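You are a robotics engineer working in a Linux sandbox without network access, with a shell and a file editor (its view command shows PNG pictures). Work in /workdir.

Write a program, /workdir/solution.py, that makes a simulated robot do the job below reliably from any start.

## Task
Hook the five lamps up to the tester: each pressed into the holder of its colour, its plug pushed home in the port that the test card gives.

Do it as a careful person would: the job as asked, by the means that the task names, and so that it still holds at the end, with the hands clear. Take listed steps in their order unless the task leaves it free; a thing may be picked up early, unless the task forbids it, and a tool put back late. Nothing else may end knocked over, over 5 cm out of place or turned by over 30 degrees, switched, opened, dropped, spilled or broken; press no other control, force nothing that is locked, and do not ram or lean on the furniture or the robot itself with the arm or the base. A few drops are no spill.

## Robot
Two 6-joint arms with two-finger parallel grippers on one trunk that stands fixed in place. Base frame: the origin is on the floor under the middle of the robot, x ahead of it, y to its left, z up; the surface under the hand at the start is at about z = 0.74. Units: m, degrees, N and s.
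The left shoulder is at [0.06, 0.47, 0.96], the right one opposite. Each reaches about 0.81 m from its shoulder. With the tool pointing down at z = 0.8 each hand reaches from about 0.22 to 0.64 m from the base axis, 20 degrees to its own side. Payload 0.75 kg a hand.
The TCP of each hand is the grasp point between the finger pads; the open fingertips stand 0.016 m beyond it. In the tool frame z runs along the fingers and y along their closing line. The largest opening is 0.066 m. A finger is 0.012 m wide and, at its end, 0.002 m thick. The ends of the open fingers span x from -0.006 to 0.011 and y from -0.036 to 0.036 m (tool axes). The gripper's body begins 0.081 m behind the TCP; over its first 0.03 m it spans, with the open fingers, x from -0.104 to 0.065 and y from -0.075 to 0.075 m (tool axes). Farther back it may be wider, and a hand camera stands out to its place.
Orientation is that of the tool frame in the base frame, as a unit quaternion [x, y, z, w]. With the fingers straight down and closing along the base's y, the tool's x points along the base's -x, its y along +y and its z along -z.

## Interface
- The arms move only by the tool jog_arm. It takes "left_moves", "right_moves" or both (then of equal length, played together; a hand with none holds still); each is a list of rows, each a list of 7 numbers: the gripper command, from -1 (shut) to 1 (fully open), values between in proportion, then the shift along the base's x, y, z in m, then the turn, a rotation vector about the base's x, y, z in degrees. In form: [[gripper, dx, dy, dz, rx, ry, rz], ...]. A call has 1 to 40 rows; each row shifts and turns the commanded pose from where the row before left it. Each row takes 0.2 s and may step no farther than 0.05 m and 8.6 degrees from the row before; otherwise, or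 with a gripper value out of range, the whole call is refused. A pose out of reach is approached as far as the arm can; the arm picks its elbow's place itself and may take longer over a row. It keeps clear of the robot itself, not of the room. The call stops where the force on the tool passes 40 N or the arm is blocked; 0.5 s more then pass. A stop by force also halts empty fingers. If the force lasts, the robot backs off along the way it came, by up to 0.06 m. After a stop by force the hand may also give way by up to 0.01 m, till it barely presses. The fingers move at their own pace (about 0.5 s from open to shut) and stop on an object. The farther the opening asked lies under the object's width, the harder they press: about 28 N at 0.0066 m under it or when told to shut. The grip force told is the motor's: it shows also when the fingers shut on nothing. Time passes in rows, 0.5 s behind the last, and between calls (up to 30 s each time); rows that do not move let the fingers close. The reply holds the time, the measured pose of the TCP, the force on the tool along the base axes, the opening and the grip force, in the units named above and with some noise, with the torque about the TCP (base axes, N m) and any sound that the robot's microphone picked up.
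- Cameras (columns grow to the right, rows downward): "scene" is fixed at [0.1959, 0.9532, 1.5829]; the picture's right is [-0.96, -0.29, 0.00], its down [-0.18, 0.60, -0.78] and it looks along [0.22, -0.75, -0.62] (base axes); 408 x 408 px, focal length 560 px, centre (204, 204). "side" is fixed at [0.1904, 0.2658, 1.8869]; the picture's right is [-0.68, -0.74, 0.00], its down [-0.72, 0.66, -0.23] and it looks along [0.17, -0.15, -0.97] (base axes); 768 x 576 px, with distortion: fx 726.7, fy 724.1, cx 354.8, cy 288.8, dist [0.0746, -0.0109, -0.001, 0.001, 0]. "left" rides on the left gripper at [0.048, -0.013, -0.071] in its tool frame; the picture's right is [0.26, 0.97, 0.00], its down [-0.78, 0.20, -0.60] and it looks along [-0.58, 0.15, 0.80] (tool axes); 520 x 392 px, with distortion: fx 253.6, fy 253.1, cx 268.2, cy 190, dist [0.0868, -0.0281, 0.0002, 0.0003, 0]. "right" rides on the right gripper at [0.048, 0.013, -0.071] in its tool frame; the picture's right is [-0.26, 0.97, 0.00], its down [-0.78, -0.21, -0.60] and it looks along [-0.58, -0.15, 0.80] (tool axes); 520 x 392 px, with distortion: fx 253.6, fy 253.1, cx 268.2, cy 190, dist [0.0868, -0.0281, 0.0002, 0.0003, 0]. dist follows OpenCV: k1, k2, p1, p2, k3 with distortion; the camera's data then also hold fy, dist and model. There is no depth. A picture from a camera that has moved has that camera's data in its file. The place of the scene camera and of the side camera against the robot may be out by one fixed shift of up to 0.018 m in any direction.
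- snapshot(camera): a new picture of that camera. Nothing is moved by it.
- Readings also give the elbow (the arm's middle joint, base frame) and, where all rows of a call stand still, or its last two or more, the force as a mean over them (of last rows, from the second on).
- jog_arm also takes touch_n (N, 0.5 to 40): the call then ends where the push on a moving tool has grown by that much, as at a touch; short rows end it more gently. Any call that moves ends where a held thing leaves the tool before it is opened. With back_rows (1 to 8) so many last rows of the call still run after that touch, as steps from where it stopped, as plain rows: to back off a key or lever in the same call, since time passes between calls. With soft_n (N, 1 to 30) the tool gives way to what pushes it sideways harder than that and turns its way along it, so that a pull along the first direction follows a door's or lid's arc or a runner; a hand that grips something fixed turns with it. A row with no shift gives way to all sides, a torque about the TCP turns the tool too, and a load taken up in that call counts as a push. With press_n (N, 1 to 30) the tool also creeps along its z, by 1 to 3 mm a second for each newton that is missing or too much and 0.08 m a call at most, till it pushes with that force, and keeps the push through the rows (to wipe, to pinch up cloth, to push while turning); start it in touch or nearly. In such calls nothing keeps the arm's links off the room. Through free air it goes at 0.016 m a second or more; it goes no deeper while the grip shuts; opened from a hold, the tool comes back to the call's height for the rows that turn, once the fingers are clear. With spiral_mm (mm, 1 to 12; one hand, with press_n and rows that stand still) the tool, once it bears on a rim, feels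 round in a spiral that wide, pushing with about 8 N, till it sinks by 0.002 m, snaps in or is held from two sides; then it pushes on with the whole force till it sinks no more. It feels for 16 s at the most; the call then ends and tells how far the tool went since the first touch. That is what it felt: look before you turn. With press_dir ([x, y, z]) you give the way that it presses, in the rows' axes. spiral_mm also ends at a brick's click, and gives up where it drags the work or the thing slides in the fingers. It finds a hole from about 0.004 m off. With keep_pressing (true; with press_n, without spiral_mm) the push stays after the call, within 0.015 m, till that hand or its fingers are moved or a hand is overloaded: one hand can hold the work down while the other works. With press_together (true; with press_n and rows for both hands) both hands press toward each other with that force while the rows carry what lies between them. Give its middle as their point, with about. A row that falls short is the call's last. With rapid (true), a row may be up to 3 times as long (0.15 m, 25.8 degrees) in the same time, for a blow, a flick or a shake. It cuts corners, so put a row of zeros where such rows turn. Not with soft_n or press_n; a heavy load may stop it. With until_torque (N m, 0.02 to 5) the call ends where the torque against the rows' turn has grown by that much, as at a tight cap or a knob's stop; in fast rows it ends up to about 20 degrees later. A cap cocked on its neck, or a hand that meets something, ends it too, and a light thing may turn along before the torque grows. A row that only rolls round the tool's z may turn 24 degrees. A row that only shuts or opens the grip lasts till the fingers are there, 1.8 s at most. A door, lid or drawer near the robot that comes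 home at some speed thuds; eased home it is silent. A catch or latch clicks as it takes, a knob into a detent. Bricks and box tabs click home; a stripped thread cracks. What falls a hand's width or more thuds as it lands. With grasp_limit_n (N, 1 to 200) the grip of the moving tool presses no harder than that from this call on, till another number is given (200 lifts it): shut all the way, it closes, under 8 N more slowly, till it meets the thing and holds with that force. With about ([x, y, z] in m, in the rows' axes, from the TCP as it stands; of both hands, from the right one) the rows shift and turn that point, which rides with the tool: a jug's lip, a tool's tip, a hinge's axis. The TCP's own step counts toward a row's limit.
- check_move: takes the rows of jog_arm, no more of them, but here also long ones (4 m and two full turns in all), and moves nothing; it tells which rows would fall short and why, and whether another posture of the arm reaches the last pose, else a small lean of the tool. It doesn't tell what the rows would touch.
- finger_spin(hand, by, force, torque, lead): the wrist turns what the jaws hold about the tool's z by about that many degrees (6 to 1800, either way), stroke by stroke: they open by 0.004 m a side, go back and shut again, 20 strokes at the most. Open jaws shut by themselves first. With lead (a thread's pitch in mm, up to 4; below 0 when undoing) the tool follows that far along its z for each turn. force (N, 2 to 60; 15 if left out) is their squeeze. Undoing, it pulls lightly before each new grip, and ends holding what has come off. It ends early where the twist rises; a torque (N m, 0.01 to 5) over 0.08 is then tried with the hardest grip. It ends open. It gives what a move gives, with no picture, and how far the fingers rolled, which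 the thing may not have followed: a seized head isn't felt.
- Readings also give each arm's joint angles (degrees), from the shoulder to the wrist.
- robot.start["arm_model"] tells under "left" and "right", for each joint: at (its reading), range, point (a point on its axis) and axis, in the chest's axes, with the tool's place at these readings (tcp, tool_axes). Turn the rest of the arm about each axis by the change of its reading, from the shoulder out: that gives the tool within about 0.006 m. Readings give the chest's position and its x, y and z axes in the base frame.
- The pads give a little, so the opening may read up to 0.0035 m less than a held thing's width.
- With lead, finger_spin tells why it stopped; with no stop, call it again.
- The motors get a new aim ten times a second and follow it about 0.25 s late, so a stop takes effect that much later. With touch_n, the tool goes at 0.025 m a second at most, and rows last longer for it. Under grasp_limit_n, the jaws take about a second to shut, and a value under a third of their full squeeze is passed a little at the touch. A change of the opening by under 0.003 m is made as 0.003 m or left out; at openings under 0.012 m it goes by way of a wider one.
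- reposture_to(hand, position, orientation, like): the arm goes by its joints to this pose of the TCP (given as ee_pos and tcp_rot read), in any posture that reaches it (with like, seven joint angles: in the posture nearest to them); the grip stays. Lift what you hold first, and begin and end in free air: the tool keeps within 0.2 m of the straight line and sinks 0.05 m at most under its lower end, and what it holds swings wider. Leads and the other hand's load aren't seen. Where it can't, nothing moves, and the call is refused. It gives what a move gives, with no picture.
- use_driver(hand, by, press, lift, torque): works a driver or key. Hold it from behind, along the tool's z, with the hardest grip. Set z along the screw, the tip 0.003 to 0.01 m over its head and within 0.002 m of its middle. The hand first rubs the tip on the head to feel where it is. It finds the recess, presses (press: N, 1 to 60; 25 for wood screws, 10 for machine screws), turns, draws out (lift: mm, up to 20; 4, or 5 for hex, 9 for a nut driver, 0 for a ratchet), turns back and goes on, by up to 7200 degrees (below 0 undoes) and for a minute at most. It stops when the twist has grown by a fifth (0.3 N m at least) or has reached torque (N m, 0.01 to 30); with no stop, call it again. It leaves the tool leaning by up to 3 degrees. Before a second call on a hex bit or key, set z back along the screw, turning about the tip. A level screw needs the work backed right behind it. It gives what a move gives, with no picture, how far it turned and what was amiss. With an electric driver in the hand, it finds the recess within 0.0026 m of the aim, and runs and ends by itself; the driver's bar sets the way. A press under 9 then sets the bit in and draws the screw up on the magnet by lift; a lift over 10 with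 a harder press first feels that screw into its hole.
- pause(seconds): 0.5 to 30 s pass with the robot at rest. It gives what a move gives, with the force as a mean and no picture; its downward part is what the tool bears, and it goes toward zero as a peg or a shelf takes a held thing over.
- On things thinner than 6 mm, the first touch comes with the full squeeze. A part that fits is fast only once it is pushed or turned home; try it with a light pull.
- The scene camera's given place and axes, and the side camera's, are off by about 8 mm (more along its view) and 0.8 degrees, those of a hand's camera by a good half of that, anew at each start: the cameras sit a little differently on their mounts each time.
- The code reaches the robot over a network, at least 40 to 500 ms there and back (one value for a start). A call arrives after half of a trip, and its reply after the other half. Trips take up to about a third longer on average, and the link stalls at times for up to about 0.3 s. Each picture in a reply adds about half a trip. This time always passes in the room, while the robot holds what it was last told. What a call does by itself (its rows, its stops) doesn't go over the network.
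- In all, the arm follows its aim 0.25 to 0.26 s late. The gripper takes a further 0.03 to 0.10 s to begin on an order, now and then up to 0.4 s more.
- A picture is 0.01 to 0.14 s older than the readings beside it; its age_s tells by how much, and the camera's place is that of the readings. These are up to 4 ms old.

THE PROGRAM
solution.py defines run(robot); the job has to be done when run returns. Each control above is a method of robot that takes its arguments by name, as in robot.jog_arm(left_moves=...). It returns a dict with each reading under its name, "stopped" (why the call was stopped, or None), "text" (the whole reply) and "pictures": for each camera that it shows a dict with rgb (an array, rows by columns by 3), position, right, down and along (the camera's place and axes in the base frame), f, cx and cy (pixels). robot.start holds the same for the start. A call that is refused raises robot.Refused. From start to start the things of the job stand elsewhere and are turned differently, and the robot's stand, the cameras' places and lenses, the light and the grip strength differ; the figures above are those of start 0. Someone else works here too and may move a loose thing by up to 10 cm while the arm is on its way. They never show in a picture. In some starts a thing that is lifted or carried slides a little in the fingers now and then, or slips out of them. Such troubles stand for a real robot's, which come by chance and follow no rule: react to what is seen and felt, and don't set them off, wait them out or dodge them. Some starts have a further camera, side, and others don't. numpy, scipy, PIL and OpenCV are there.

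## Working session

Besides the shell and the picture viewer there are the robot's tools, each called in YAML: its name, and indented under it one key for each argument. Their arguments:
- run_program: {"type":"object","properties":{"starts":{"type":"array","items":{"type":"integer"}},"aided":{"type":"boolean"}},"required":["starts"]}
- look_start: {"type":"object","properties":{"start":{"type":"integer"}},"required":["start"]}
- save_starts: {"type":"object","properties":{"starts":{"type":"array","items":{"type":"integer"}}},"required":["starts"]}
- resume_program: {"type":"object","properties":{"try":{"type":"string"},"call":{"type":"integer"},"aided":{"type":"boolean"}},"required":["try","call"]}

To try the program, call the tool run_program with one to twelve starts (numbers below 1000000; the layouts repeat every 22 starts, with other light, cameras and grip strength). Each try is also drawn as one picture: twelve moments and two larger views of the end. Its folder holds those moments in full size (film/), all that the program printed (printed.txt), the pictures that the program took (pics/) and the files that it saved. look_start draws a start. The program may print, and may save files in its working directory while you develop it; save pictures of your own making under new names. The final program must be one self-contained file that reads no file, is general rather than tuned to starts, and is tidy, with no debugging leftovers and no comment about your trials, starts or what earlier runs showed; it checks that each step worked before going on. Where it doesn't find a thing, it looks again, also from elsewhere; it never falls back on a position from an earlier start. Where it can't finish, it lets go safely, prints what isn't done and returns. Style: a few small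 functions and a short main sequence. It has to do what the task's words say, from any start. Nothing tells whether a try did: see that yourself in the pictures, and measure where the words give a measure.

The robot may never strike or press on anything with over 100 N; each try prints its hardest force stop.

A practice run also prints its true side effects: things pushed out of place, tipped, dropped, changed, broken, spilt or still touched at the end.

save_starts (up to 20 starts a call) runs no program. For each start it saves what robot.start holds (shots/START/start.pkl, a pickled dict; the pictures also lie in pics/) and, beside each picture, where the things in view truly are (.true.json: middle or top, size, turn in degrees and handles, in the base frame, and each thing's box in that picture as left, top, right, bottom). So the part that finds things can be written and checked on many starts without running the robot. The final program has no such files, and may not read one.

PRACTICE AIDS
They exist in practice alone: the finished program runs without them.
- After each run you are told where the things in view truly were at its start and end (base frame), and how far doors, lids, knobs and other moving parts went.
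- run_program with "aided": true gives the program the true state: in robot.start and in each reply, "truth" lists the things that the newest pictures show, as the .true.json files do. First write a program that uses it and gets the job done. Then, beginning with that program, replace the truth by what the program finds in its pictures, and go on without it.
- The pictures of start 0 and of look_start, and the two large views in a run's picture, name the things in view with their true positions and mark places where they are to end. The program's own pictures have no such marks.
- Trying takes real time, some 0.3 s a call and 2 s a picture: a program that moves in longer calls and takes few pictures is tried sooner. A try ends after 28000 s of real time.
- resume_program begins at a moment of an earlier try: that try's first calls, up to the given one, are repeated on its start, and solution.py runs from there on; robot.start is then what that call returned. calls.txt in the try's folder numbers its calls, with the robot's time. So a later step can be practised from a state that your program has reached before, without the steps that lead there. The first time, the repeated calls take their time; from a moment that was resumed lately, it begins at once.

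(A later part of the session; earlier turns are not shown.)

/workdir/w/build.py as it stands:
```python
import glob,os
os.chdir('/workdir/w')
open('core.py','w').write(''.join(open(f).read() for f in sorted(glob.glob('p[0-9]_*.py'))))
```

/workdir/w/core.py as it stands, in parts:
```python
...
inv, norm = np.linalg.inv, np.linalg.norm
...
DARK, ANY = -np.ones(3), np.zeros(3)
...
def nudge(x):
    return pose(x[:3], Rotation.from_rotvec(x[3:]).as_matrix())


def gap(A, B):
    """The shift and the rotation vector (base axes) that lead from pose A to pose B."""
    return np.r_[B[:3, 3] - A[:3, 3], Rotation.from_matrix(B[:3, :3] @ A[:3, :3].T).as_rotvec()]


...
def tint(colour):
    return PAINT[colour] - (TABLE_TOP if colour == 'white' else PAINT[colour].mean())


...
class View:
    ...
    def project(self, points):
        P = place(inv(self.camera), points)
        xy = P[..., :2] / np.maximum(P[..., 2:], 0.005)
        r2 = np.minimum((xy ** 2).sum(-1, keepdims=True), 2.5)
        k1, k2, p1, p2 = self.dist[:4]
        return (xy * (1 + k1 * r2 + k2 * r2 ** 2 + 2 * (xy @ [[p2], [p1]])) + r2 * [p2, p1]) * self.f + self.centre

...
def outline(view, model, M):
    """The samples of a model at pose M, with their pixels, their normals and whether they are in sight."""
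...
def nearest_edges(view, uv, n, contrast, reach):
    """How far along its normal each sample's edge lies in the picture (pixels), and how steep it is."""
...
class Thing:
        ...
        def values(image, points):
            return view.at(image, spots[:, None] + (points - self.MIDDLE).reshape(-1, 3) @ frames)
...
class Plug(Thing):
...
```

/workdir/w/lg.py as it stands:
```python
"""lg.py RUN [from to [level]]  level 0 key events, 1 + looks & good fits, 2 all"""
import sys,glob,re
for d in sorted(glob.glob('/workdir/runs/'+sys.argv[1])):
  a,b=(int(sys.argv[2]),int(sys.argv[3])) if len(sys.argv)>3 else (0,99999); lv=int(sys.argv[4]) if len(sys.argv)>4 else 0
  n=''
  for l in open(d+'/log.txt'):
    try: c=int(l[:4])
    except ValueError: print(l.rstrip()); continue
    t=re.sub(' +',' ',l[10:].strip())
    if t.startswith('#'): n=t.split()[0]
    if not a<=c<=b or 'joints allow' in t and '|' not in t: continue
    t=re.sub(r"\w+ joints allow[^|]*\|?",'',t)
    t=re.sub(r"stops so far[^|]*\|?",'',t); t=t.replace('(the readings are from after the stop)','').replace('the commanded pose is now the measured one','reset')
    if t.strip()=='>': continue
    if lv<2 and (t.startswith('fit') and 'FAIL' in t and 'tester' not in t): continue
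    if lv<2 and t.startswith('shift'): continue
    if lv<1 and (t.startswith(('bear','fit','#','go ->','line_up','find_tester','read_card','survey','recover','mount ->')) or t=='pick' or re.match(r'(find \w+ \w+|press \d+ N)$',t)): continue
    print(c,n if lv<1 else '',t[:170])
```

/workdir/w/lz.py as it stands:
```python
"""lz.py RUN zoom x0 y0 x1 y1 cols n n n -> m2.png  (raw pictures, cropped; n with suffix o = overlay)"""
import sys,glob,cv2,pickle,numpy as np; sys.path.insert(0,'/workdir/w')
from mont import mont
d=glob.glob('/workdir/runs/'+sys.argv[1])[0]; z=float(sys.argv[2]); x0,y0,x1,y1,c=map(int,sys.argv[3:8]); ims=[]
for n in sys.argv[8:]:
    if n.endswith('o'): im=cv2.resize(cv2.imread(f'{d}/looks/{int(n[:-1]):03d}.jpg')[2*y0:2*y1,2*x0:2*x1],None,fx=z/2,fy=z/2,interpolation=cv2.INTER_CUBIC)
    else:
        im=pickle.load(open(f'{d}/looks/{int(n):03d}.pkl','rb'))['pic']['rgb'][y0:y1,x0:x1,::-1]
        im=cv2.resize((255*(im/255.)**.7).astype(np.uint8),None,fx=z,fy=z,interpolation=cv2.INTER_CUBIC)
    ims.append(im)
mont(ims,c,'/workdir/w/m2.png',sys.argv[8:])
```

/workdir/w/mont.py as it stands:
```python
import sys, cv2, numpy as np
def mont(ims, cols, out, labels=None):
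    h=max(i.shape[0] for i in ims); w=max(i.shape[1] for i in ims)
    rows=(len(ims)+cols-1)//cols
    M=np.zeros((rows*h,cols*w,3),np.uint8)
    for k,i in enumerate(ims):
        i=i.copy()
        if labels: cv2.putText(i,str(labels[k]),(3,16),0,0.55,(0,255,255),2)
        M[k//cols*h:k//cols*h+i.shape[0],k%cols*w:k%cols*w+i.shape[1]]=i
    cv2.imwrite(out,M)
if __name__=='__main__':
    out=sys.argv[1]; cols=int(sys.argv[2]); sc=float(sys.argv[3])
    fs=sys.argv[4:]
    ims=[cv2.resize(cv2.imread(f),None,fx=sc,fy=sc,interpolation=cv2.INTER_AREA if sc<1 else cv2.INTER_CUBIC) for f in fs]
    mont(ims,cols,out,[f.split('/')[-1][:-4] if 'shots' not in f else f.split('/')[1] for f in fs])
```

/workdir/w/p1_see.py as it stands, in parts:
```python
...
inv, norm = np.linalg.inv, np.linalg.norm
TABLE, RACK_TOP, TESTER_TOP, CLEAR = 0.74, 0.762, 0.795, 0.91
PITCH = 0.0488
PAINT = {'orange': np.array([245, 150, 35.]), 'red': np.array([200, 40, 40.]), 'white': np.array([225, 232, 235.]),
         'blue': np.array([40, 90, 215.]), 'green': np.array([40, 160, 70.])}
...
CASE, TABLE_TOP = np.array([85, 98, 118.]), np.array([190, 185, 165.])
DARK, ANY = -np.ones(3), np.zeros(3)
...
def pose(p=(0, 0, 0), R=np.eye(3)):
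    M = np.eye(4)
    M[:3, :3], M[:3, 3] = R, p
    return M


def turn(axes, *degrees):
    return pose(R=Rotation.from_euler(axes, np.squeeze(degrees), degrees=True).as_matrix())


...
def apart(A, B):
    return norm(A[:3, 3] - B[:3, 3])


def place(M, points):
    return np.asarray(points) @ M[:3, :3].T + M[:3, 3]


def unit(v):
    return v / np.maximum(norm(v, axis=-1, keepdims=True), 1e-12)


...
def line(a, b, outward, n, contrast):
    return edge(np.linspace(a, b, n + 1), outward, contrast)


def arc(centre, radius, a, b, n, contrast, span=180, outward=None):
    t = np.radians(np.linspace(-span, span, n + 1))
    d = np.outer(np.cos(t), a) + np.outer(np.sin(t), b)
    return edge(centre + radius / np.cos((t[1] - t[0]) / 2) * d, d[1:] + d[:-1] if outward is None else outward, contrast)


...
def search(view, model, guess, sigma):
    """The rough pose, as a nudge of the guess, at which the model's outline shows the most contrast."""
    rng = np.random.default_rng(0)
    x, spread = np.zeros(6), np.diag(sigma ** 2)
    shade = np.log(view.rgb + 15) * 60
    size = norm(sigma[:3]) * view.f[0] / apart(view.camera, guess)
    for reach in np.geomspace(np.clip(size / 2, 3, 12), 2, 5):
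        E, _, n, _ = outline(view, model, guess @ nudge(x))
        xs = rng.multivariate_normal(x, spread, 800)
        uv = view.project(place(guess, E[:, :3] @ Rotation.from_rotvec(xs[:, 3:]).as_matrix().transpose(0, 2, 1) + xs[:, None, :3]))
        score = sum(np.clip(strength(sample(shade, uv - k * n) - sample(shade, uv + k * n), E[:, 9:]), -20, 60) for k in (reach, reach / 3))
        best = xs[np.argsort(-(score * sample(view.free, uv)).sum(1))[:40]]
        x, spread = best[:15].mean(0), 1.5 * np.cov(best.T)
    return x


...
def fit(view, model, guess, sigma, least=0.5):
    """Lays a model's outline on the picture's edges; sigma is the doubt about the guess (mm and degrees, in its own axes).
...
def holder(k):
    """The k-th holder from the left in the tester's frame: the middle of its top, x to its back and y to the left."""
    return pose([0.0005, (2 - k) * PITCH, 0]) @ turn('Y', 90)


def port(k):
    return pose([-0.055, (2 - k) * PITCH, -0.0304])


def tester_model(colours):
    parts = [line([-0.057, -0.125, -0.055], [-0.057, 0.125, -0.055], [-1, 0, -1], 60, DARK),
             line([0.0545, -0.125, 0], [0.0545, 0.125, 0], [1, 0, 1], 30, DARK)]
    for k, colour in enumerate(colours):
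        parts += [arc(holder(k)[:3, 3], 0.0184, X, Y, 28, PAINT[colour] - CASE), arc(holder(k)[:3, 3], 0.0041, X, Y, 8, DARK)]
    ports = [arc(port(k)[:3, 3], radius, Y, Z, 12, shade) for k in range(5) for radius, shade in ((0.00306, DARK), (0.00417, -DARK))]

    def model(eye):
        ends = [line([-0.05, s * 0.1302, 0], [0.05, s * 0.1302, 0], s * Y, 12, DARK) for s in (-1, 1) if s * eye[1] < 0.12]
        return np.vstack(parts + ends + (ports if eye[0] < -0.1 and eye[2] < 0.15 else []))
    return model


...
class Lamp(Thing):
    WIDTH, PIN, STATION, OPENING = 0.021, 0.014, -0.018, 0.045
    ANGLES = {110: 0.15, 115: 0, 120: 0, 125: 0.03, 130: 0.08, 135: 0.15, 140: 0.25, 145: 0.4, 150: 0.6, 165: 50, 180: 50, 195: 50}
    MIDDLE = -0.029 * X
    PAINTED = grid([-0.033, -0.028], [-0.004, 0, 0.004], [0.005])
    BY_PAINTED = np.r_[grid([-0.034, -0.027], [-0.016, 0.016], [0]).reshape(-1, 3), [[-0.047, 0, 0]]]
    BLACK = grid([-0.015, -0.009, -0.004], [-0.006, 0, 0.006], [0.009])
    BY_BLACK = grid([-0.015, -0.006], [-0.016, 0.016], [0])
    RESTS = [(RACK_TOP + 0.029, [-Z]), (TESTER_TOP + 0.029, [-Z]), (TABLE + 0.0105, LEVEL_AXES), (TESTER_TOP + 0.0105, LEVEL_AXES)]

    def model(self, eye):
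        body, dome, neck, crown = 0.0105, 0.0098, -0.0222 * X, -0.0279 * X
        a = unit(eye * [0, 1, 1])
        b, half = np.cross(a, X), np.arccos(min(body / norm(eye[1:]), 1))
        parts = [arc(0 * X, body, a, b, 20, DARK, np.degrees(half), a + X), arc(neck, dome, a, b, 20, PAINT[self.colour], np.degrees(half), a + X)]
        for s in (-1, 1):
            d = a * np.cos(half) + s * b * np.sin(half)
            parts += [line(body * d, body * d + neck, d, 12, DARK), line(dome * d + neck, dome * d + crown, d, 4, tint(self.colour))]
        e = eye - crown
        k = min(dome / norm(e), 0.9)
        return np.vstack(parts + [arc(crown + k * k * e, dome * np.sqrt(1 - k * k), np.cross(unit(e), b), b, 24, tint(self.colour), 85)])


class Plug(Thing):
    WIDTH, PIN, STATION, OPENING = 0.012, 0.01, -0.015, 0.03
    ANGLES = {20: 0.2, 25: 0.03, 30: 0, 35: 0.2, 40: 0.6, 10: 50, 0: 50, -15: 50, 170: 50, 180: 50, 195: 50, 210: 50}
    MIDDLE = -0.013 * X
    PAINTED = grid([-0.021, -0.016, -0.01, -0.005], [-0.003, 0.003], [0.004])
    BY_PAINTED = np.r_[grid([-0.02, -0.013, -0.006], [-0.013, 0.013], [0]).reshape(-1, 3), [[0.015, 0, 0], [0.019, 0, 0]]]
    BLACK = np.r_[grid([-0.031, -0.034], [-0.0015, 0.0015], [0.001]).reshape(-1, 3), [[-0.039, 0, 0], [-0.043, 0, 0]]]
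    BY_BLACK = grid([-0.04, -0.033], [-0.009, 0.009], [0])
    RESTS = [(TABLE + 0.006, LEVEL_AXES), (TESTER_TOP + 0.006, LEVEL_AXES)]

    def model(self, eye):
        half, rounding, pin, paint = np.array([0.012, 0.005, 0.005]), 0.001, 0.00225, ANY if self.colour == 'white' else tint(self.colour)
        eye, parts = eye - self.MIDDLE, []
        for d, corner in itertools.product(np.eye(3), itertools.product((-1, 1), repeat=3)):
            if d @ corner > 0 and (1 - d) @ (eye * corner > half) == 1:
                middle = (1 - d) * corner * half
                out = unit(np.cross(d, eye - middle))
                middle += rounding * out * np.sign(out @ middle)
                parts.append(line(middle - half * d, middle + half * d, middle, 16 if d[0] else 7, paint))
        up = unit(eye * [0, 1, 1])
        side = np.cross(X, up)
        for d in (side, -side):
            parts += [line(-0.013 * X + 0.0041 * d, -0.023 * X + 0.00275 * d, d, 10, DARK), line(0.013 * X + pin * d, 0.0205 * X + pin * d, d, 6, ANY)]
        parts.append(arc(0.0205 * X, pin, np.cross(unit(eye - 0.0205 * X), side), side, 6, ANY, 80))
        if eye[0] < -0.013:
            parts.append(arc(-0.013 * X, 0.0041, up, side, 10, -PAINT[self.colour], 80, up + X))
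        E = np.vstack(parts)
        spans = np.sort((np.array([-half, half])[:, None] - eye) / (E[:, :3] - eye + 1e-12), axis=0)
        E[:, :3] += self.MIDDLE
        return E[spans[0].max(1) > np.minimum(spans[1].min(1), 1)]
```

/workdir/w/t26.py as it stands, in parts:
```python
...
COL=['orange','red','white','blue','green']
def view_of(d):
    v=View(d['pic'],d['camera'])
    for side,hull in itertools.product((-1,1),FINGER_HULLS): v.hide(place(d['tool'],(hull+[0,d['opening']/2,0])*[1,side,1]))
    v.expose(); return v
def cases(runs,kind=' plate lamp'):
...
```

```bash
cd /workdir; python3 - <<'E'
s=open('/workdir/w/p1_see.py').read()
s=s.replace("PITCH = 0.0488","PITCH = 0.048")
s=s.replace("return pose([0.0005, (2 - k) * PITCH, 0]) @ turn('Y', 90)","return pose([0, (2 - k) * PITCH, 0.0016]) @ turn('Y', 90)")
s=s.replace("return pose([-0.055, (2 - k) * PITCH, -0.0304])","return pose([-0.0554, (2 - k) * PITCH, -0.0288])")
s=s.replace("""    parts = [line([-0.057, -0.125, -0.055], [-0.057, 0.125, -0.055], [-1, 0, -1], 60, DARK),
             line([0.0545, -0.125, 0], [0.0545, 0.125, 0], [1, 0, 1], 30, DARK)]
    for k, colour in enumerate(colours):
        parts += [arc(holder(k)[:3, 3], 0.0184, X, Y, 28, PAINT[colour] - CASE), arc(holder(k)[:3, 3], 0.0041, X, Y, 8, DARK)]
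    ports = [arc(port(k)[:3, 3], radius, Y, Z, 12, shade) for k in range(5) for radius, shade in ((0.00306, DARK), (0.00417, -DARK))]
""","""    parts = [line([-0.056, -0.125, -0.0542], [-0.056, 0.125, -0.0542], [-1, 0, -1], 60, DARK),
             line([0.0544, -0.125, -0.001], [0.0544, 0.125, -0.001], [1, 0, 1], 30, DARK)]
    for k, colour in enumerate(colours):
        middle = (2 - k) * PITCH * Y
        parts += [arc(middle, 0.01805, X, Y, 28, PAINT[colour] - CASE), arc(middle + 0.0004 * Z, 0.00425, X, Y, 8, DARK)]
    ports = [arc(port(k)[:3, 3], radius, Y, Z, 12, shade) for k in range(5) for radius, shade in ((0.00296, DARK), (0.00416, -DARK))]
""")
s=s.replace("line([-0.05, s * 0.1302, 0], [0.05, s * 0.1302, 0], s * Y, 12, DARK)","line([-0.05, s * 0.1292, -0.001], [0.05, s * 0.1292, -0.001], s * Y, 12, DARK)")
s=s.replace("body, dome, neck, crown = 0.0105, 0.0098, -0.0222 * X, -0.0279 * X","body, dome, neck, crown = 0.0102, 0.00955, -0.02255 * X, -0.02755 * X")
s=s.replace("WIDTH, PIN, STATION, OPENING = 0.021, 0.014, -0.018, 0.045","WIDTH, PIN, STATION, OPENING = 0.021, 0.0137, -0.017, 0.045")
open('/workdir/w/p1_see.py','w').write(s)
E
python3 w/build.py; cat > w/t29.py <<'E'
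import sys; sys.path.insert(0,'/workdir/w')
from t26 import *
runs=sys.argv[1:]
for kind,cls,S in ((' plate lamp',Lamp,holder),(' lamp plug',Plug,port)):
  R=[]
  for r,n,c,k,T,d in cases(runs,kind):
    v=view_of(d); L=cls(c)
    if apart(v.camera,T@S(k))>0.17: continue
    T,_=fit(v,tester_model(COL),T,[3,3,3,1,1,1],0.5)
    if T is None: continue
    H=T@S(k)
    M,sh=fit(v,L.model,H,[3,3,3,1 if cls is Lamp else 8,1.5,1.5],0.7)
    if M is None: continue
    ray=unit(place(H,L.MIDDLE)-v.eye); e=place(M,L.MIDDLE)-place(H,L.MIDDLE)
    R.append(np.r_[H[:3,:3].T@e*1000,e@ray*1000])
    if cls is Plug: print(r[5:],n,c,f'dist {apart(v.camera,H)*1000:.0f} share {sh:.2f}',R[-1],H[:3,:3].T@ray)
  print(kind,len(R),np.median(R,0),np.std(R,0))
E
python3 w/t29.py runs/016_start19 runs/019_start19 runs/019_start3
```

```text
 plate lamp 19 [-0.28  0.09 -0.39 -0.57] [0.27 0.35 0.32 0.44]
016_start19 72 blue dist 137 share 0.84 [ 1.7   0.17 -2.75  3.22] [ 0.6   0.06 -0.8 ]
016_start19 84 blue dist 121 share 0.68 [-0.8   0.16 -2.04  1.79] [ 0.24  0.02 -0.97]
016_start19 85 blue dist 163 share 0.78 [ 1.39  0.97 -2.5   2.84] [ 0.73  0.17 -0.66]
016_start19 86 blue dist 150 share 0.71 [-0.92 -0.22 -0.79 -0.03] [ 0.67  0.01 -0.74]
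016_start19 89 blue dist 117 share 0.62 [ 0.44 -0.46 -0.52  0.78] [ 0.78 -0.38 -0.49]
016_start19 94 blue dist 164 share 0.86 [ 0.91  0.63 -2.29  2.28] [ 0.72  0.07 -0.69]
016_start19 97 blue dist 115 share 0.65 [ 1.16 -1.64 -2.81  2.81] [ 0.81 -0.37 -0.45]
016_start19 107 blue dist 143 share 0.86 [ 0.41 -0.06 -3.14  2.7 ] [ 0.63  0.   -0.78]
016_start19 140 blue dist 124 share 0.72 [ 2.18  2.86 -2.14  3.93] [ 0.78  0.51 -0.36]
016_start19 141 blue dist 121 share 0.77 [ 2.49  3.14 -2.71  4.58] [ 0.76  0.5  -0.4 ]
016_start19 143 blue dist 122 share 0.72 [ 2.53  3.03 -2.28  4.33] [ 0.79  0.5  -0.36]
016_start19 144 blue dist 121 share 0.80 [ 2.94  3.32 -2.9   5.08] [ 0.77  0.49 -0.41]
016_start19 146 blue dist 125 share 0.78 [ 2.74  3.18 -2.35  4.61] [ 0.78  0.51 -0.37]
016_start19 147 blue dist 121 share 0.78 [ 2.57  3.16 -2.51  4.58] [ 0.76  0.5  -0.41]
016_start19 152 blue dist 125 share 0.77 [ 2.61  3.17 -1.89  4.35] [ 0.78  0.54 -0.31]
016_start19 153 blue dist 123 share 0.78 [ 2.33  2.61 -1.18  3.52] [ 0.83  0.51 -0.21]
016_start19 154 blue dist 142 share 0.81 [ 2.34  2.36 -2.73  4.13] [ 0.76  0.43 -0.5 ]
016_start19 160 blue dist 127 share 0.73 [ 2.24  3.22 -2.08  4.24] [ 0.74  0.56 -0.38]
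016_start19 161 blue dist 124 share 0.80 [ 2.16  3.27 -2.38  4.35] [ 0.72  0.55 -0.42]
016_start19 163 blue dist 126 share 0.74 [ 2.31  3.27 -2.2   4.36] [ 0.74  0.56 -0.38]
016_start19 164 blue dist 124 share 0.75 [ 2.12  3.17 -2.16  4.17] [ 0.73  0.56 -0.4 ]
016_start19 166 blue dist 124 share 0.72 [ 1.75  3.06 -2.02  3.83] [ 0.71  0.58 -0.41]
016_start19 167 blue dist 124 share 0.75 [ 1.92  3.3  -2.27  4.22] [ 0.69  0.57 -0.44]
016_start19 194 orange dist 155 share 0.71 [ 0.01  1.01 -0.33  0.84] [ 0.62  0.73 -0.3 ]
016_start19 195 orange dist 149 share 0.69 [-0.36  1.06 -0.03  0.55] [ 0.61  0.72 -0.34]
019_start19 21 orange dist 132 share 0.77 [ 1.44  0.89 -2.1   2.22] [ 0.76 -0.2  -0.61]
 lamp plug 26 [ 2.02  2.73 -2.24  3.88] [1.1  1.51 0.8  1.42]
```

```bash
cd /workdir; cat > w/t30.py <<'E'
import sys; sys.path.insert(0,'/workdir/w')
from t26 import *
from scipy.optimize import least_squares
P0=dict(hl=12,hw=5,rounding=1,c0=4.1,c1=2.75,mid=-13,conex=13); K=list(P0)
def pm(p,c,keep=None):
    p={k:v/1000 for k,v in zip(K,p)}; MID=p['mid']*X
    def model(eye):
        half,rounding,paint=np.array([p['hl'],p['hw'],p['hw']]),0.001,ANY if c=='white' else tint(c)
        eye,parts=eye-MID,[]
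        for d,corner in itertools.product(np.eye(3),itertools.product((-1,1),repeat=3)):
            if d@corner>0 and (1-d)@((eye+MID+0.013*X)*corner>[.012,.005,.005])==1:
                middle=(1-d)*corner*half; out=unit(np.cross(d,eye-middle)); middle+=p['rounding']*out*np.sign(out@middle)
                parts.append(line(middle-half*d,middle+half*d,middle,16 if d[0] else 7,paint))
        up=unit(eye*[0,1,1]); side=np.cross(X,up)
        for d in (side,-side): parts+=[line(-p['conex']*X+p['c0']*d,-(p['conex']+.01)*X+p['c1']*d,d,10,DARK)]
        parts.append(arc(-p['conex']*X,p['c0'],up,side,10,-PAINT[c],80,up+X))
        E=np.vstack(parts); E[:,:3]+=MID
        return E
    return model
V=[]
for r,n,c,k,T,d in cases(sys.argv[1:],' lamp plug'):
    v=view_of(d)
    if apart(v.camera,T@port(k))>0.17: continue
    T,_=fit(v,tester_model(COL),T,[3,3,3,1,1,1],0.5)
    if T is None: continue
    H=T@port(k); M,sh=fit(v,Plug(c).model,H,[3,3,3,8,1.5,1.5],0.68)
    if M is not None and (len(V)<12 or n%3==0 or c!='blue'): V.append([v,H,c,M])
p=np.array(list(P0.values()),float); print(len(V))
for v in V: v.append(np.r_[0,0,0,gap(np.eye(4),inv(v[1])@v[3])[3:]])
sig=np.r_[.0002,.0003,.0003,.15,.02,.02]
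for it in range(5):
    D=[]
    for view,H,c,M,x in V:
        m=pm(p if it else list(P0.values()),c); Mx=H@nudge(x) if it else M
        E,uv,n,seen=outline(view,m,Mx); off,sl=nearest_edges(view,uv,n,E[:,9:],2)
        D.append((uv+off[:,None]*n,n,np.sqrt(np.minimum(sl/25,1)*(seen&(sl>5))),place(inv(Mx),view.eye)))
    def res(z):
        out=[(z[:len(K)]-list(P0.values()))/[1,1,1,1,1,1,1]]
        for i,((view,H,c,M,_),(f,n,w,eye)) in enumerate(zip(V,D)):
            x=z[len(K)+6*i:][:6]*sig
            out+=[w*((view.project(place(H@nudge(x),pm(z[:len(K)],c)(eye)[:,:3]))-f)*n).sum(1),x/sig*.5]
        return np.concatenate(out)
    z0=np.r_[p,np.concatenate([v[4]/sig for v in V])]
    n0=len(res(z0)); SP=np.zeros((n0,len(z0))); SP[:,:len(K)]=1; o=len(K)
    for i,dd in enumerate(D): SP[o:o+len(dd[0])+6,len(K)+6*i:len(K)+6*i+6]=1; o+=len(dd[0])+6
    s=least_squares(res,z0,loss='cauchy',f_scale=0.5,jac_sparsity=SP,max_nfev=12); p=s.x[:len(K)]
    for i,v in enumerate(V): v[4]=s.x[len(K)+6*i:][:6]*sig
    print(it,round(np.median(abs(s.fun[s.fun!=0])),3),' '.join(f'{k}={a:.2f}' for k,a in zip(K,p)))
print(np.mean([v[4][:3] for v in V],0)*1000)
E
time python3 w/t30.py runs/016_start19 runs/019_start19
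```

```text
17
0 0.215 hl=11.70 hw=4.63 rounding=1.12 c0=3.87 c1=2.43 mid=-14.08 conex=13.22
1 0.195 hl=11.57 hw=4.57 rounding=1.23 c0=3.87 c1=2.48 mid=-14.10 conex=13.17
2 0.186 hl=11.44 hw=4.45 rounding=1.38 c0=3.85 c1=2.48 mid=-14.13 conex=13.08
3 0.168 hl=11.42 hw=4.40 rounding=1.43 c0=3.88 c1=2.49 mid=-14.07 conex=13.14
4 0.171 hl=11.40 hw=4.38 rounding=1.46 c0=3.86 c1=2.50 mid=-14.10 conex=13.09
[-0.    0.04  0.01]
real	0m40.555s
user	0m41.235s
sys	0m0.933s
```

```bash
cd /workdir; python3 - <<'E'
s=open('/workdir/w/p1_see.py').read()
s=s.replace("return pose([-0.0554, (2 - k) * PITCH, -0.0288])","return pose([-0.0565, (2 - k) * PITCH, -0.0288])")
s=s.replace("ports = [arc(port(k)[:3, 3], radius,","ports = [arc(place(port(k), 0.0011 * X), radius,")
s=s.replace("np.array([0.012, 0.005, 0.005]), 0.001, 0.00225,","np.array([0.0114, 0.0044, 0.0044]), 0.0015, 0.00225,")
s=s.replace("line(-0.013 * X + 0.0041 * d, -0.023 * X + 0.00275 * d, d, 10, DARK)","line(-0.013 * X + 0.0039 * d, -0.023 * X + 0.0025 * d, d, 10, DARK)")
s=s.replace("arc(-0.013 * X, 0.0041, up,","arc(-0.013 * X, 0.0039, up,")
s=s.replace("WIDTH, PIN, STATION, OPENING = 0.012, 0.01, -0.015, 0.03","WIDTH, PIN, STATION, OPENING = 0.012, 0.009, -0.015, 0.03")
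s=s.replace("size = norm(sigma[:3]) * view.f[0] / apart(view.camera, guess)","size = norm(sigma[:3]) * view.f[0] / max(apart(view.camera, guess), 0.05)")
open('/workdir/w/p1_see.py','w').write(s)
E
python3 w/build.py; python3 w/t29.py runs/016_start19 runs/019_start19 runs/019_start3 | tail -1
python3 w/lg.py '019_start19' 175 400 0 | cut -c1-170; python3 w/lg.py '019_start3' 60 400 1 | cut -c1-170 | grep -v "^  " | head -70
```

```text
 lamp plug 27 [ 0.71  0.81 -0.6   1.  ] [0.52 0.5  0.4  0.76]
178 #34 find -> (602,-42,751 h-124 e-2)true [0.534, -0.033, 0.806] tilt 90 rel [27.7 14.1 38. ] tester [0.504, -0.041] -102.0
178 #34 plan -> left cost 13.24 angle 150 rolls -180,10 goal (0,0,0 h0 e-90)
180 #35 find -> (530,-43,803 h-133 e3)true [0.534, -0.033, 0.806] tilt 90 rel [27.7 14.1 38. ] tester [0.504, -0.041] -102.0
180 #35 plan -> left cost 9.44 angle 180 rolls -150,-180 goal (-140,80,-44 h0 e0)
183 #36 plan -> left cost 6.44 angle 165 rolls -150,-180 goal (-140,80,-44 h0 e0)
194 #37 > stopped in row 3 (left hand): the force on the tool passed its limit at 40 N ; reset
194 #37 !! SETBACK the left arm stopped: stopped in row 3 (left hand): the force on the tool passed its limit at 40 N ; reset
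197 #38 find -> (531,-44,806 h-127 e2)true [0.534, -0.034, 0.806] tilt 90 rel [27.9 13.1 38. ] tester [0.504, -0.041] -102.0
197 #38 plan -> left cost 6.52 angle 150 rolls -150,10 goal (0,0,0 h0 e-90)
200 #39 plan -> right cost 8.14 angle 195 rolls -160,-180 goal (-140,-80,-44 h0 e0)
203 #40 plan -> right cost 10.77 angle 195 rolls -160,-180 goal (-140,-80,-44 h0 e0)
209 #41 !! SETBACK the fingers did not get round the white lamp
210 #41 > right hand out of reach, approached as far as the arm can: row 1 (row 1: joint 2 at its end (1 is at the shoulder); short by 0.012 m and 0.0 degrees)
212 #42 find -> (523,-45,805 h-120 e2)true [0.525, -0.034, 0.806] tilt 90 rel [19.1 11.2 38. ] tester [0.504, -0.041] -102.0
212 #42 plan -> right cost 4.93 angle 195 rolls -170,-180 goal (-140,-80,-44 h0 e0)
215 #43 plan -> right cost 6.37 angle 195 rolls -170,-180 goal (-140,-80,-44 h0 e0)
223 #44 pick -> opening 0.0198 off [0.6 -0.0 -0.4 -0.0 0.0 0.0]
224 #44 set_down
225 #44 > right hand out of reach, approached as far as the arm can: row 2 (row 2: the arm is stretched; short by 0.009 m and 0.0 degrees)
229 #44 mount =========== white plug
232 #45 find -> (262,169,742 h146 e3)true [0.273, 0.15, 0.747] tilt 86
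232 #45 plan -> left cost 2.89 angle 170 rolls -180,-180 goal (-140,0,-49 h0 e0)
236 #46 plan -> left cost 2.76 angle 170 rolls -180,-180 goal (-140,0,-49 h0 e0)
244 #47 pick -> opening 0.011 off [1.4 -0.0 0.2 -0.0 -0.0 -0.0]
245 #47 set_down
253 #47 plan -> right cost 0.75 angle 30 rolls 0,0 goal (-55,-98,-30 h0 e0)
257 #48 plan -> right cost 0.74 angle 30 rolls 0,0 goal (-55,-98,-30 h0 e0)
260 #49 plan -> right cost 0.68 angle 30 rolls 0,0 goal (-55,-98,-30 h0 e0)
270 #50 pick -> opening 0.011 off [-0.2 0.0 -1.4 0.0 0.0 0.0]
282 #52 push [-12.6 0.8 0.4 0.8 -0.3 -0.7] q [ 57. 38. 96. -43. 44. 100.] F [-1.64 -1.61 -4.38]
293 #52 push -> True snapped False [20.1 -18.5 9.2 0.2 0.9 -5.9]
296 #53 seated -> None true [0.41, -0.097, 0.751] tilt 67 rel [-105.1 -56.7 -17. ] tester [0.517, -0.044] -92.0
296 #53 plan -> right cost 0.66 angle 25 rolls 0,0 goal (-55,-98,-30 h0 e0)
300 #54 plan -> right cost 2.90 angle 210 rolls -180,-180 goal (-140,-80,-49 h-50 e0)
306 #56 find -> (570,-122,817 h-157 e-1)true [0.41, -0.097, 0.751] tilt 67 rel [-105.1 -56.7 -17. ] tester [0.517, -0.044] -92.0
306 #56 plan -> right cost 2.84 angle 210 rolls -180,-180 goal (-140,-80,-49 h-50 e0)
315 #60 find -> (576,-101,814 h-175 e-3)true [0.41, -0.097, 0.751] tilt 67 rel [-105.1 -56.7 -17. ] tester [0.517, -0.044] -92.0
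315 #60 plan -> right cost 2.94 angle 210 rolls -180,-180 goal (-140,-80,-49 h-50 e0)
319 #62 find -> (580,-112,815 h141 e-1)true [0.41, -0.097, 0.751] tilt 67 rel [-105.1 -56.7 -17. ] tester [0.517, -0.044] -92.0
319 #62 plan -> right cost 8.40 angle 20 rolls 0,0 goal (-55,-98,-30 h0 e0)
320 #62 > right hand out of reach, approached as far as the arm can: row 13 (row 13: the arm is stretched; short by 0.005 m and 4.0 degrees)
321 #62 > right hand out of reach, approached as far as the arm can: row 2 (row 2: the arm is stretched; short by 0.009 m and 8.0 degrees)
322 #62 > right hand out of reach, approached as far as the arm can: row 1 (row 1: the arm is stretched; short by 0.005 m and 4.0 degrees)
333 #68 find -> (558,-72,802 h141 e-0)true [0.41, -0.097, 0.751] tilt 67 rel [-105.1 -56.7 -17. ] tester [0.517, -0.044] -92.0
333 #68 plan -> right cost 9.06 angle 20 rolls 0,0 goal (-55,-98,-30 h0 e0)
334 #68 > right hand out of reach, approached as far as the arm can: row 15 (row 15: the arm is stretched; short by 0.008 m and 5.0 degrees)
335 #68 > right hand out of reach, approached as far as the arm can: row 1 (row 1: the arm is stretched; short by 0.006 m and 3.0 degrees)
336 #68 > right hand out of reach, approached as far as the arm can: row 1 (row 1: the arm is stretched; short by 0.006 m and 3.0 degrees)
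337 #69 cpu 157
61  #13 look left [518. 85. 880.] [ 46. 38. 74. -27. 44. 53.]
61  fit tester 0.81 (513,-16,802 h-20 e2) d[1.0 -1.5 0.7 -0.0 0.1 -0.0]
61  fit orange lamp 0.92 (547,76,802 h-72 e-88) d[0.0 0.4 1.2 0.0 0.9 -1.0]
61  seated -> True true [0.55, 0.09, 0.807] tilt 0 rel [ 0.8 96.5 39. ] tester [0.521, -0.002] -107.0
61  mount -> True
61  mount =========== orange plug
61  find orange plug
63  #14 look left [309. 42. 931.] [ 64. 27. 77. -11. 72. 67.]
63  fit tester 0.88 (523,-23,804 h-19 e2) d[12.5 -3.6 1.4 -0.9 -0.5 0.8]
63  fit orange plug 0.91 (364,13,742 h-105 e1) d[-4.3 2.7 -3.7 2.7 -0.5 2.8]
63  find -> (364,13,742 h-105 e1)true [0.362, 0.044, 0.746] tilt 90 rel [-165.5 -2.5 -22. ] tester [0.521, -0.002] -107.0
63  plan -> left cost 0.94 angle 30 rolls 0,0 goal (-55,0,-30 h0 e0)
66  #15 look left [377. 77. 836.] [ 41. 31. 96. 39. 44. -91.]
66  fit orange plug 0.85 (360,24,741 h-106 e1) d[1.2 0.1 -4.8 2.8 -0.9 1.7]
66  fit tester 0.88 (523,-8,801 h-18 e2) d[-5.5 14.5 -2.3 1.9 0.1 0.9]
66  plan -> left cost 0.88 angle 30 rolls 0,0 goal (-55,0,-30 h0 e0)
66  pick
69  #16 look left [368. 58. 785.] [ 43. 38. 94. 44. 39. -97.]
69  fit orange plug 0.87 (357,24,742 h-106 e1) d[1.0 -2.5 1.0 0.5 -0.2 -0.0]
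72  pick -> opening 0.0109 off [-0.3 0.0 0.6 0.0 0.0 0.0]
73  line_up
77  #17 look left [449. 13. 902.] [ 56. 37. 71. -27. 49. 52.]
77  fit tester 0.79 (516,-19,802 h-20 e2) d[-2.8 -12.4 1.3 -1.6 0.4 -1.9]
77  fit tester 0.79 (516,-19,802 h-20 e2) d[16.6 0.7 -2.7 -1.2 -2.0 -7.7]
77  fit orange plug 0.78 (467,8,888 h-18 e6) d[-0.7 0.3 3.3 -0.0 -3.1 -0.9]
80  #18 look left [430. 11. 785.] [ 57. 46. 77. -29. 36. 58.]
80  fit tester 0.93 (511,-17,804 h-20 e1) d[-5.5 0.0 1.5 -0.3 0.6 -0.1]
80  fit orange plug 0.78 (446,5,770 h-20 e3) d[0.1 -0.0 0.2 -0.0 -0.6 -0.1]
83  #19 look left [426. 12. 787.] [ 57. 45. 78. -29. 36. 59.]
83  fit tester 0.93 (511,-17,804 h-20 e1) d[0.2 -0.2 0.3 -0.1 -0.1 -0.1]
83  fit orange plug 0.76 (442,6,773 h-20 e3) d[0.0 0.0 0.0 0.0 -0.1 0.0]
89  go -> off [-1.5 0.1 -2.5 -0.3 0.2 -0.1]
89  push [-10.9 0.5 2.5 0.4 -0.1 0.1] q [ 56. 46. 75. -26. 38. 55.] F [-0.08 1.32 -4.54]
91  bear [-2.9 2.3 -4.6] got [-1.7 -0.8 -0.7] went [3.8 0.5 4.1 0.2 -0.1 0.4] from start [4.0 -0.1 1.9 0.0 -0.2 0.3]
92  bear [-2.9 2.3 -4.6] got [-11. 12.9 -4.8] went [0.2 -0.6 1.4 -0.0 0.1 0.1] from start [4.2 -0.7 3.3 0.0 -0.1 0.4]
93  bear [-5.7 3.4 -4.7] got [ 3.2 -7. -3.3] went [1.0 3.3 -1.8 0.7 0.0 -0.3] from start [5.2 2.6 1.5 0.7 -0.1 0.1]
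94  bear [-8.5 4.4 -4.8] got [-21.7 21.6 -2.6] went [0.5 1.1 0.6 0.3 -0.0 -0.2] from start [5.7 3.7 2.1 1.0 -0.2 -0.1]
95  bear [-11.4 5.4 -4.8] got [ 1. -11.1 -5.3] went [-0.5 0.0 -0.2 -0.3 -0.1 -0.3] from start [5.2 3.7 1.9 0.7 -0.3 -0.4]
96  bear [0. 0. 0.] got [ 0.2 -2.3 -2.7] went [-0.8 -3.0 0.1 -1.5 0.4 0.7] from start [-0.8 -3.0 0.1 -1.5 0.4 0.7]
96  push -> False snapped False [-7.0 2.5 4.5 -0.5 -0.2 0.4]
97  line_up
102  #20 look left [446. 8. 906.] [ 55. 38. 66. -18. 54. 44.]
102  fit tester 0.82 (519,-18,803 h-19 e2) d[7.1 2.2 -1.5 0.4 -0.9 0.6]
102  fit tester 0.80 (519,-18,802 h-19 e2) d[3.2 -0.9 7.5 -1.2 -2.4 -7.3]
102  fit orange plug 0.79 (462,3,890 h-20 e1) d[-0.0 -0.0 -0.2 0.0 0.3 0.1]
105  #21 look left [433. 11. 784.] [ 56. 46. 77. -29. 36. 58.]
105  fit tester 0.90 (512,-17,804 h-20 e2) d[-7.0 -1.6 1.4 -0.3 0.8 -0.5]
105  fit orange plug 0.78 (449,6,770 h-20 e3) d[-0.0 -0.0 0.2 0.0 -0.3 -0.0]
108  #22 look left [424. 15. 784.] [ 57. 46. 78. -27. 37. 57.]
108  fit tester 0.92 (512,-17,804 h-20 e2) d[0.5 -0.4 0.2 -0.3 -0.2 -0.3]
108  fit orange plug 0.76 (440,9,769 h-19 e1) d[-0.2 0.0 0.1 0.0 0.2 0.1]
111  push [-12.2 0.7 0.1 -0.5 -0.2 1.4] q [ 56. 46. 76. -27. 36. 57.] F [-7.24 9.66 3.01]
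113  bear [-10.1 10.7 2.9] got [-9.2 9.5 2.6] went [1.3 -0.1 0.2 -0.1 0.4 -0.2] from start [4.7 -1.6 -0.5 -0.1 -0.1 -0.0]
114  bear [-10.1 10.7 2.9] got [-9.4 11.1 2.2] went [0.2 0.0 0.1 0.1 -0.0 -0.1] from start [4.9 -1.6 -0.4 0.0 -0.1 -0.1]
115  bear [-12.9 11.7 2.8] got [-8.3 6.4 2.4] went [1.5 -0.5 -0.1 0.4 -0.3 -0.3] from start [6.4 -2.1 -0.5 0.4 -0.4 -0.4]
116  bear [-12.9 11.7 2.8] got [-20.1 21.9 2.1] went [1.3 -0.3 0.1 -0.0 0.0 0.5] from start [7.7 -2.4 -0.4 0.4 -0.4 0.1]
117  bear [-12.9 11.7 2.8] got [-0.9 -6.5 4.5] went [0.2 -0.2 -0.3 -0.4 0.2 -0.2] from start [7.9 -2.6 -0.7 -0.0 -0.3 -0.1]
118  > stopped in row 13 (left hand): the force on the tool passed its limit at 40 N ; reset
118  !! SETBACK the left arm stopped: stopped in row 13 (left hand): the force on the tool passed its limit at 40 N ; reset
118  recover
118  set_down
119  > stopped in row 4 (left hand): the force on the tool passed its limit at 40 N ; reset
119  !! SETBACK the left arm stopped: stopped in row 4 (left hand): the force on the tool passed its limit at 40 N ; reset
119  Traceback (most recent call last):
core.Setback: the left arm stopped: stopped in row 13 (left hand): the force on the tool passed its limit at 40 N (the readings are from after the stop); the commanded po

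During handling of the above exception, another exception occurred:

Traceback (most recent call last):
core.Setback: the left arm stopped: stopped in row 4 (left hand): the force on the tool passed its limit at 40 N (the readings are from after the stop); the commanded pos
```

```bash
cd /workdir; grep -h "shift" runs/019_start3/log.txt | awk '$1>=78 && $1<=112' | cut -c1-5,16-170; echo; grep -h "shift" runs/019_start19/log.txt | awk '($1>=50 && $1<=58) || ($1>=121 && $1<=128) || ($1>=141 && $1<=146)' | cut -c1-5,16-170
```

```text
  78  shift [-28.1 1.3 -83.0 -0.2 3.9 -1.3] miss [-1.3 -0.2 2.0 -0.1 -0.1 -0.1] [[0.0, 0.0, 0.0], [0.5, 2.3, 0.1]]
  79  shift [8.1 -3.5 -32.7 -0.1 -0.1 -0.1] miss [0.6 0.5 -1.0 0.3 0.1 0.1] [[0.5, 1.3, 1.0], [0.0, 0.0, 0.0]]
  81  shift [-4.8 2.7 1.5 0.3 1.4 0.1] miss [0.4 -2.7 4.9 -0.4 0.8 -0.1] [[0.0, 1.3, 0.0], [0.5, 0.0, 1.3]]
  82  shift [0.4 -2.7 4.9 -0.4 0.8 -0.1] miss [-0.6 1.4 -1.1 0.4 1.2 0.2] [[0.5, 0.0, 1.1], [0.0, 1.7, 0.0]]
  84  shift [2.4 0.1 -0.6 0.3 1.2 0.1] miss [1.0 1.1 -0.1 0.4 1.4 -0.0] [[0.5, 0.0, 0.0], [0.0, 1.6, 1.0]]
  85  shift [1.0 1.1 -0.1 0.4 1.4 -0.0] miss [-0.1 0.4 -0.2 0.4 1.4 -0.1] [[0.0, 1.6, 0.0], [0.5, 0.0, 1.1]]
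  86  shift [4.2 -1.1 -0.1 0.4 1.4 -0.1] miss [0.8 -1.5 0.4 0.7 1.5 -0.4] [[0.0, 1.6, 0.1], [0.5, 0.0, 1.0]]
  87  shift [0.8 -1.5 0.4 0.7 1.5 -0.4] miss [-0.4 1.1 -0.2 0.2 -0.3 -0.2] [[0.0, 1.8, 0.0], [0.5, 0.0, 1.5]]
  88  shift [-0.4 1.1 -0.2 0.2 -0.3 -0.2] miss [0.1 -1.3 0.8 -0.4 -0.0 0.2] [[0.0, 1.7, 0.0], [0.5, 0.0, 1.1]]
  89  shift [0.1 -1.3 0.8 -0.4 -0.0 0.2] miss [-1.5 0.1 -2.5 -0.3 0.2 -0.1] [[0.0, 0.0, 0.7], [0.5, 1.6, 0.0]]
  90 shift [2.3 -0.8 0.1 0.0 0.0 0.0] miss [2.1 -0.2 2.3 0.2 0.1 0.2] [[0.5, 0.0, 0.0], [0.0, 1.6, 0.2]]
  99  shift [3.5 6.0 -8.9 0.9 0.4 0.1] miss [1.9 -2.6 14.3 -1.3 -1.0 -0.1] [[0.0, 0.0, 0.0], [0.5, 1.3, 1.0]]
 100  shift [1.9 -2.6 14.3 -1.3 -1.0 -0.1] miss [0.9 -1.3 12.1 -1.2 -0.8 0.1] [[0.0, 0.3, 0.4], [0.5, 0.0, 0.0]]
 101  shift [0.9 -1.3 12.1 -1.2 -0.8 0.1] miss [-0.5 -0.0 4.1 -0.4 -0.1 0.2] [[0.0, 0.0, 0.0], [0.5, 1.6, 0.2]]
 103  shift [-22.8 6.6 -87.1 -0.5 -1.4 0.8] miss [-0.8 0.6 -0.8 0.2 0.3 -0.2] [[0.1, 0.0, 0.3], [0.5, 2.1, 0.0]]
 104  shift [8.7 -2.7 -35.4 0.2 0.3 -0.2] miss [0.2 0.7 -0.7 0.1 0.1 0.2] [[0.5, 1.3, 1.0], [0.0, 0.0, 0.0]]
 106  shift [-7.3 2.2 1.8 0.0 1.2 -0.2] miss [-0.5 -1.8 3.7 0.1 -0.1 -0.5] [[0.0, 1.3, 0.0], [0.5, 0.0, 0.9]]
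 107  shift [-0.5 -1.8 3.7 0.1 -0.1 -0.5] miss [1.4 -1.5 1.6 -0.1 -0.3 -0.4] [[0.5, 0.0, 0.7], [0.0, 1.6, 0.0]]
 109  shift [5.0 -2.6 1.7 -0.7 -0.7 -0.8] miss [1.4 0.8 -0.7 0.2 -0.3 -0.8] [[0.5, 0.0, 0.6], [0.0, 1.6, 0.0]]
 110  shift [1.4 0.8 -0.7 0.2 -0.3 -0.8] miss [0.5 0.4 0.2 0.2 -0.3 -1.0] [[0.0, 1.9, 0.0], [0.5, 0.0, 1.1]]
 111  shift [4.7 -1.2 0.3 0.2 -0.3 -1.0] miss [-0.4 -0.4 -0.1 0.6 -0.0 -1.4] [[0.0, 1.9, 0.0], [0.5, 0.0, 1.1]]
 112 shift [3.5 -1.3 0.1 0.0 0.0 0.0] miss [0.1 0.2 0.8 -0.0 0.5 -0.1] [[0.0, 1.9, 0.0], [0.5, 0.0, 1.2]]

  50  shift [1.1 -2.4 1.3 -0.3 0.4 0.1] miss [1.0 -2.7 2.5 -0.4 0.2 -0.1] [[0.0, 1.3, 0.5], [0.3, 0.0, 0.0]]
  51  shift [1.0 -2.7 2.5 -0.4 0.2 -0.1] miss [-0.3 1.2 -0.3 -0.0 0.4 -0.2] [[0.4, 1.3, 0.0], [0.0, 0.0, 0.8]]
  52  shift [-0.3 1.2 -0.3 -0.0 0.4 -0.2] miss [-1.7 1.7 -1.1 -0.0 1.0 -0.0] [[0.4, 1.0, 0.0], [0.0, 0.0, 0.1]]
  53  shift [-1.7 1.7 -1.1 -0.0 1.0 -0.0] miss [-1.1 0.9 -0.0 -0.2 0.7 0.1] [[0.0, 0.0, 0.3], [0.5, 1.1, 0.0]]
  54  shift [-1.1 0.9 -0.0 -0.2 0.7 0.1] miss [-0.6 0.5 1.3 -0.3 0.6 0.0] [[0.0, 0.0, 0.8], [0.4, 1.3, 0.0]]
  55  shift [-0.6 0.5 1.3 -0.3 0.6 0.0] miss [0.5 -0.7 1.9 -0.4 0.5 -0.1] [[0.0, 0.0, 1.0], [0.4, 1.6, 0.0]]
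  56  shift [0.4 -0.6 -2.6 -0.4 0.5 -0.1] miss [1.1 -1.0 0.9 -0.7 0.2 -0.0] [[0.0, 0.0, 0.9], [0.4, 1.7, 0.0]]
  57  shift [1.1 -1.0 0.9 -0.7 0.2 -0.0] miss [-0.0 -0.4 -0.4 -0.6 0.3 -0.2] [[0.0, 1.8, 0.0], [0.4, 0.0, 1.2]]
  58 shift [-0.1 0.1 -4.4 0.0 0.0 0.0] miss [-0.0 0.5 -0.5 0.1 -0.0 0.2] [[0.0, 1.8, 0.0], [0.4, 0.0, 1.0]]
 121  shift [-1.2 -2.6 -0.8 -0.3 1.1 -0.2] miss [-0.1 0.0 1.3 -0.3 1.2 -0.0] [[0.3, 1.3, 0.9], [0.0, 0.0, 0.0]]
 122  shift [-0.1 0.0 1.3 -0.3 1.2 -0.0] miss [0.3 -0.4 1.7 -0.3 1.1 -0.2] [[0.3, 1.1, 0.0], [0.0, 0.0, 0.8]]
 123  shift [0.3 -0.4 1.7 -0.3 1.1 -0.2] miss [0.1 0.7 -0.0 -0.1 1.1 -0.1] [[0.3, 0.0, 0.8], [0.0, 1.3, 0.0]]
 124  shift [-0.0 0.8 -4.5 -0.1 1.1 -0.1] miss [-1.3 0.9 -3.8 -0.1 1.5 -0.2] [[0.3, 0.0, 0.0], [0.0, 1.3, 0.6]]
 125  shift [-1.3 0.9 -3.8 -0.1 1.5 -0.2] miss [0.7 0.2 1.4 -0.3 0.9 -0.0] [[0.3, 1.5, 0.1], [0.0, 0.0, 0.5]]
 126  shift [0.7 0.2 1.4 -0.3 0.9 -0.0] miss [1.1 -0.7 2.2 -0.7 0.7 -0.1] [[0.3, 1.5, 0.4], [0.0, 0.0, 0.0]]
 127  shift [1.1 -0.7 2.2 -0.7 0.7 -0.1] miss [-0.2 0.4 -0.7 -0.6 1.2 -0.1] [[0.0, 0.0, 0.6], [0.4, 1.8, 0.0]]
 128 shift [-0.1 0.1 -4.8 0.0 0.0 0.0] miss [-0.1 0.6 -3.7 0.2 -0.1 0.2] [[0.0, 0.0, 0.0], [0.5, 1.8, 0.5]]
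 141  shift [-1.3 -3.3 -0.6 -0.3 0.6 -0.0] miss [-1.0 -0.6 0.3 -0.2 0.9 -0.1] [[0.4, 1.3, 1.0], [0.0, 0.0, 0.0]]
 142  shift [-1.1 -0.5 -4.2 -0.2 0.9 -0.1] miss [-0.8 1.1 -2.1 -0.1 1.0 0.0] [[0.4, 1.2, 0.0], [0.0, 0.0, 0.9]]
 143  shift [-0.8 1.1 -2.1 -0.1 1.0 0.0] miss [0.7 -0.7 1.9 -0.6 0.5 -0.1] [[0.4, 1.3, 0.1], [0.0, 0.0, 0.8]]
 144  shift [0.7 -0.7 1.9 -0.6 0.5 -0.1] miss [0.3 0.5 1.2 -0.4 0.5 -0.0] [[0.4, 1.1, 1.1], [0.0, 0.0, 0.0]]
 145  shift [0.3 0.5 1.2 -0.4 0.5 -0.0] miss [0.5 0.3 1.6 -0.4 0.6 0.1] [[0.4, 1.0, 0.0], [0.0, 0.1, 1.0]]
 146 shift [-0.1 0.1 -2.5 0.0 0.0 0.0] miss [-0.4 1.0 -3.1 -0.1 0.2 -0.0] [[0.4, 0.0, 0.9], [0.1, 1.2, 0.1]]
```

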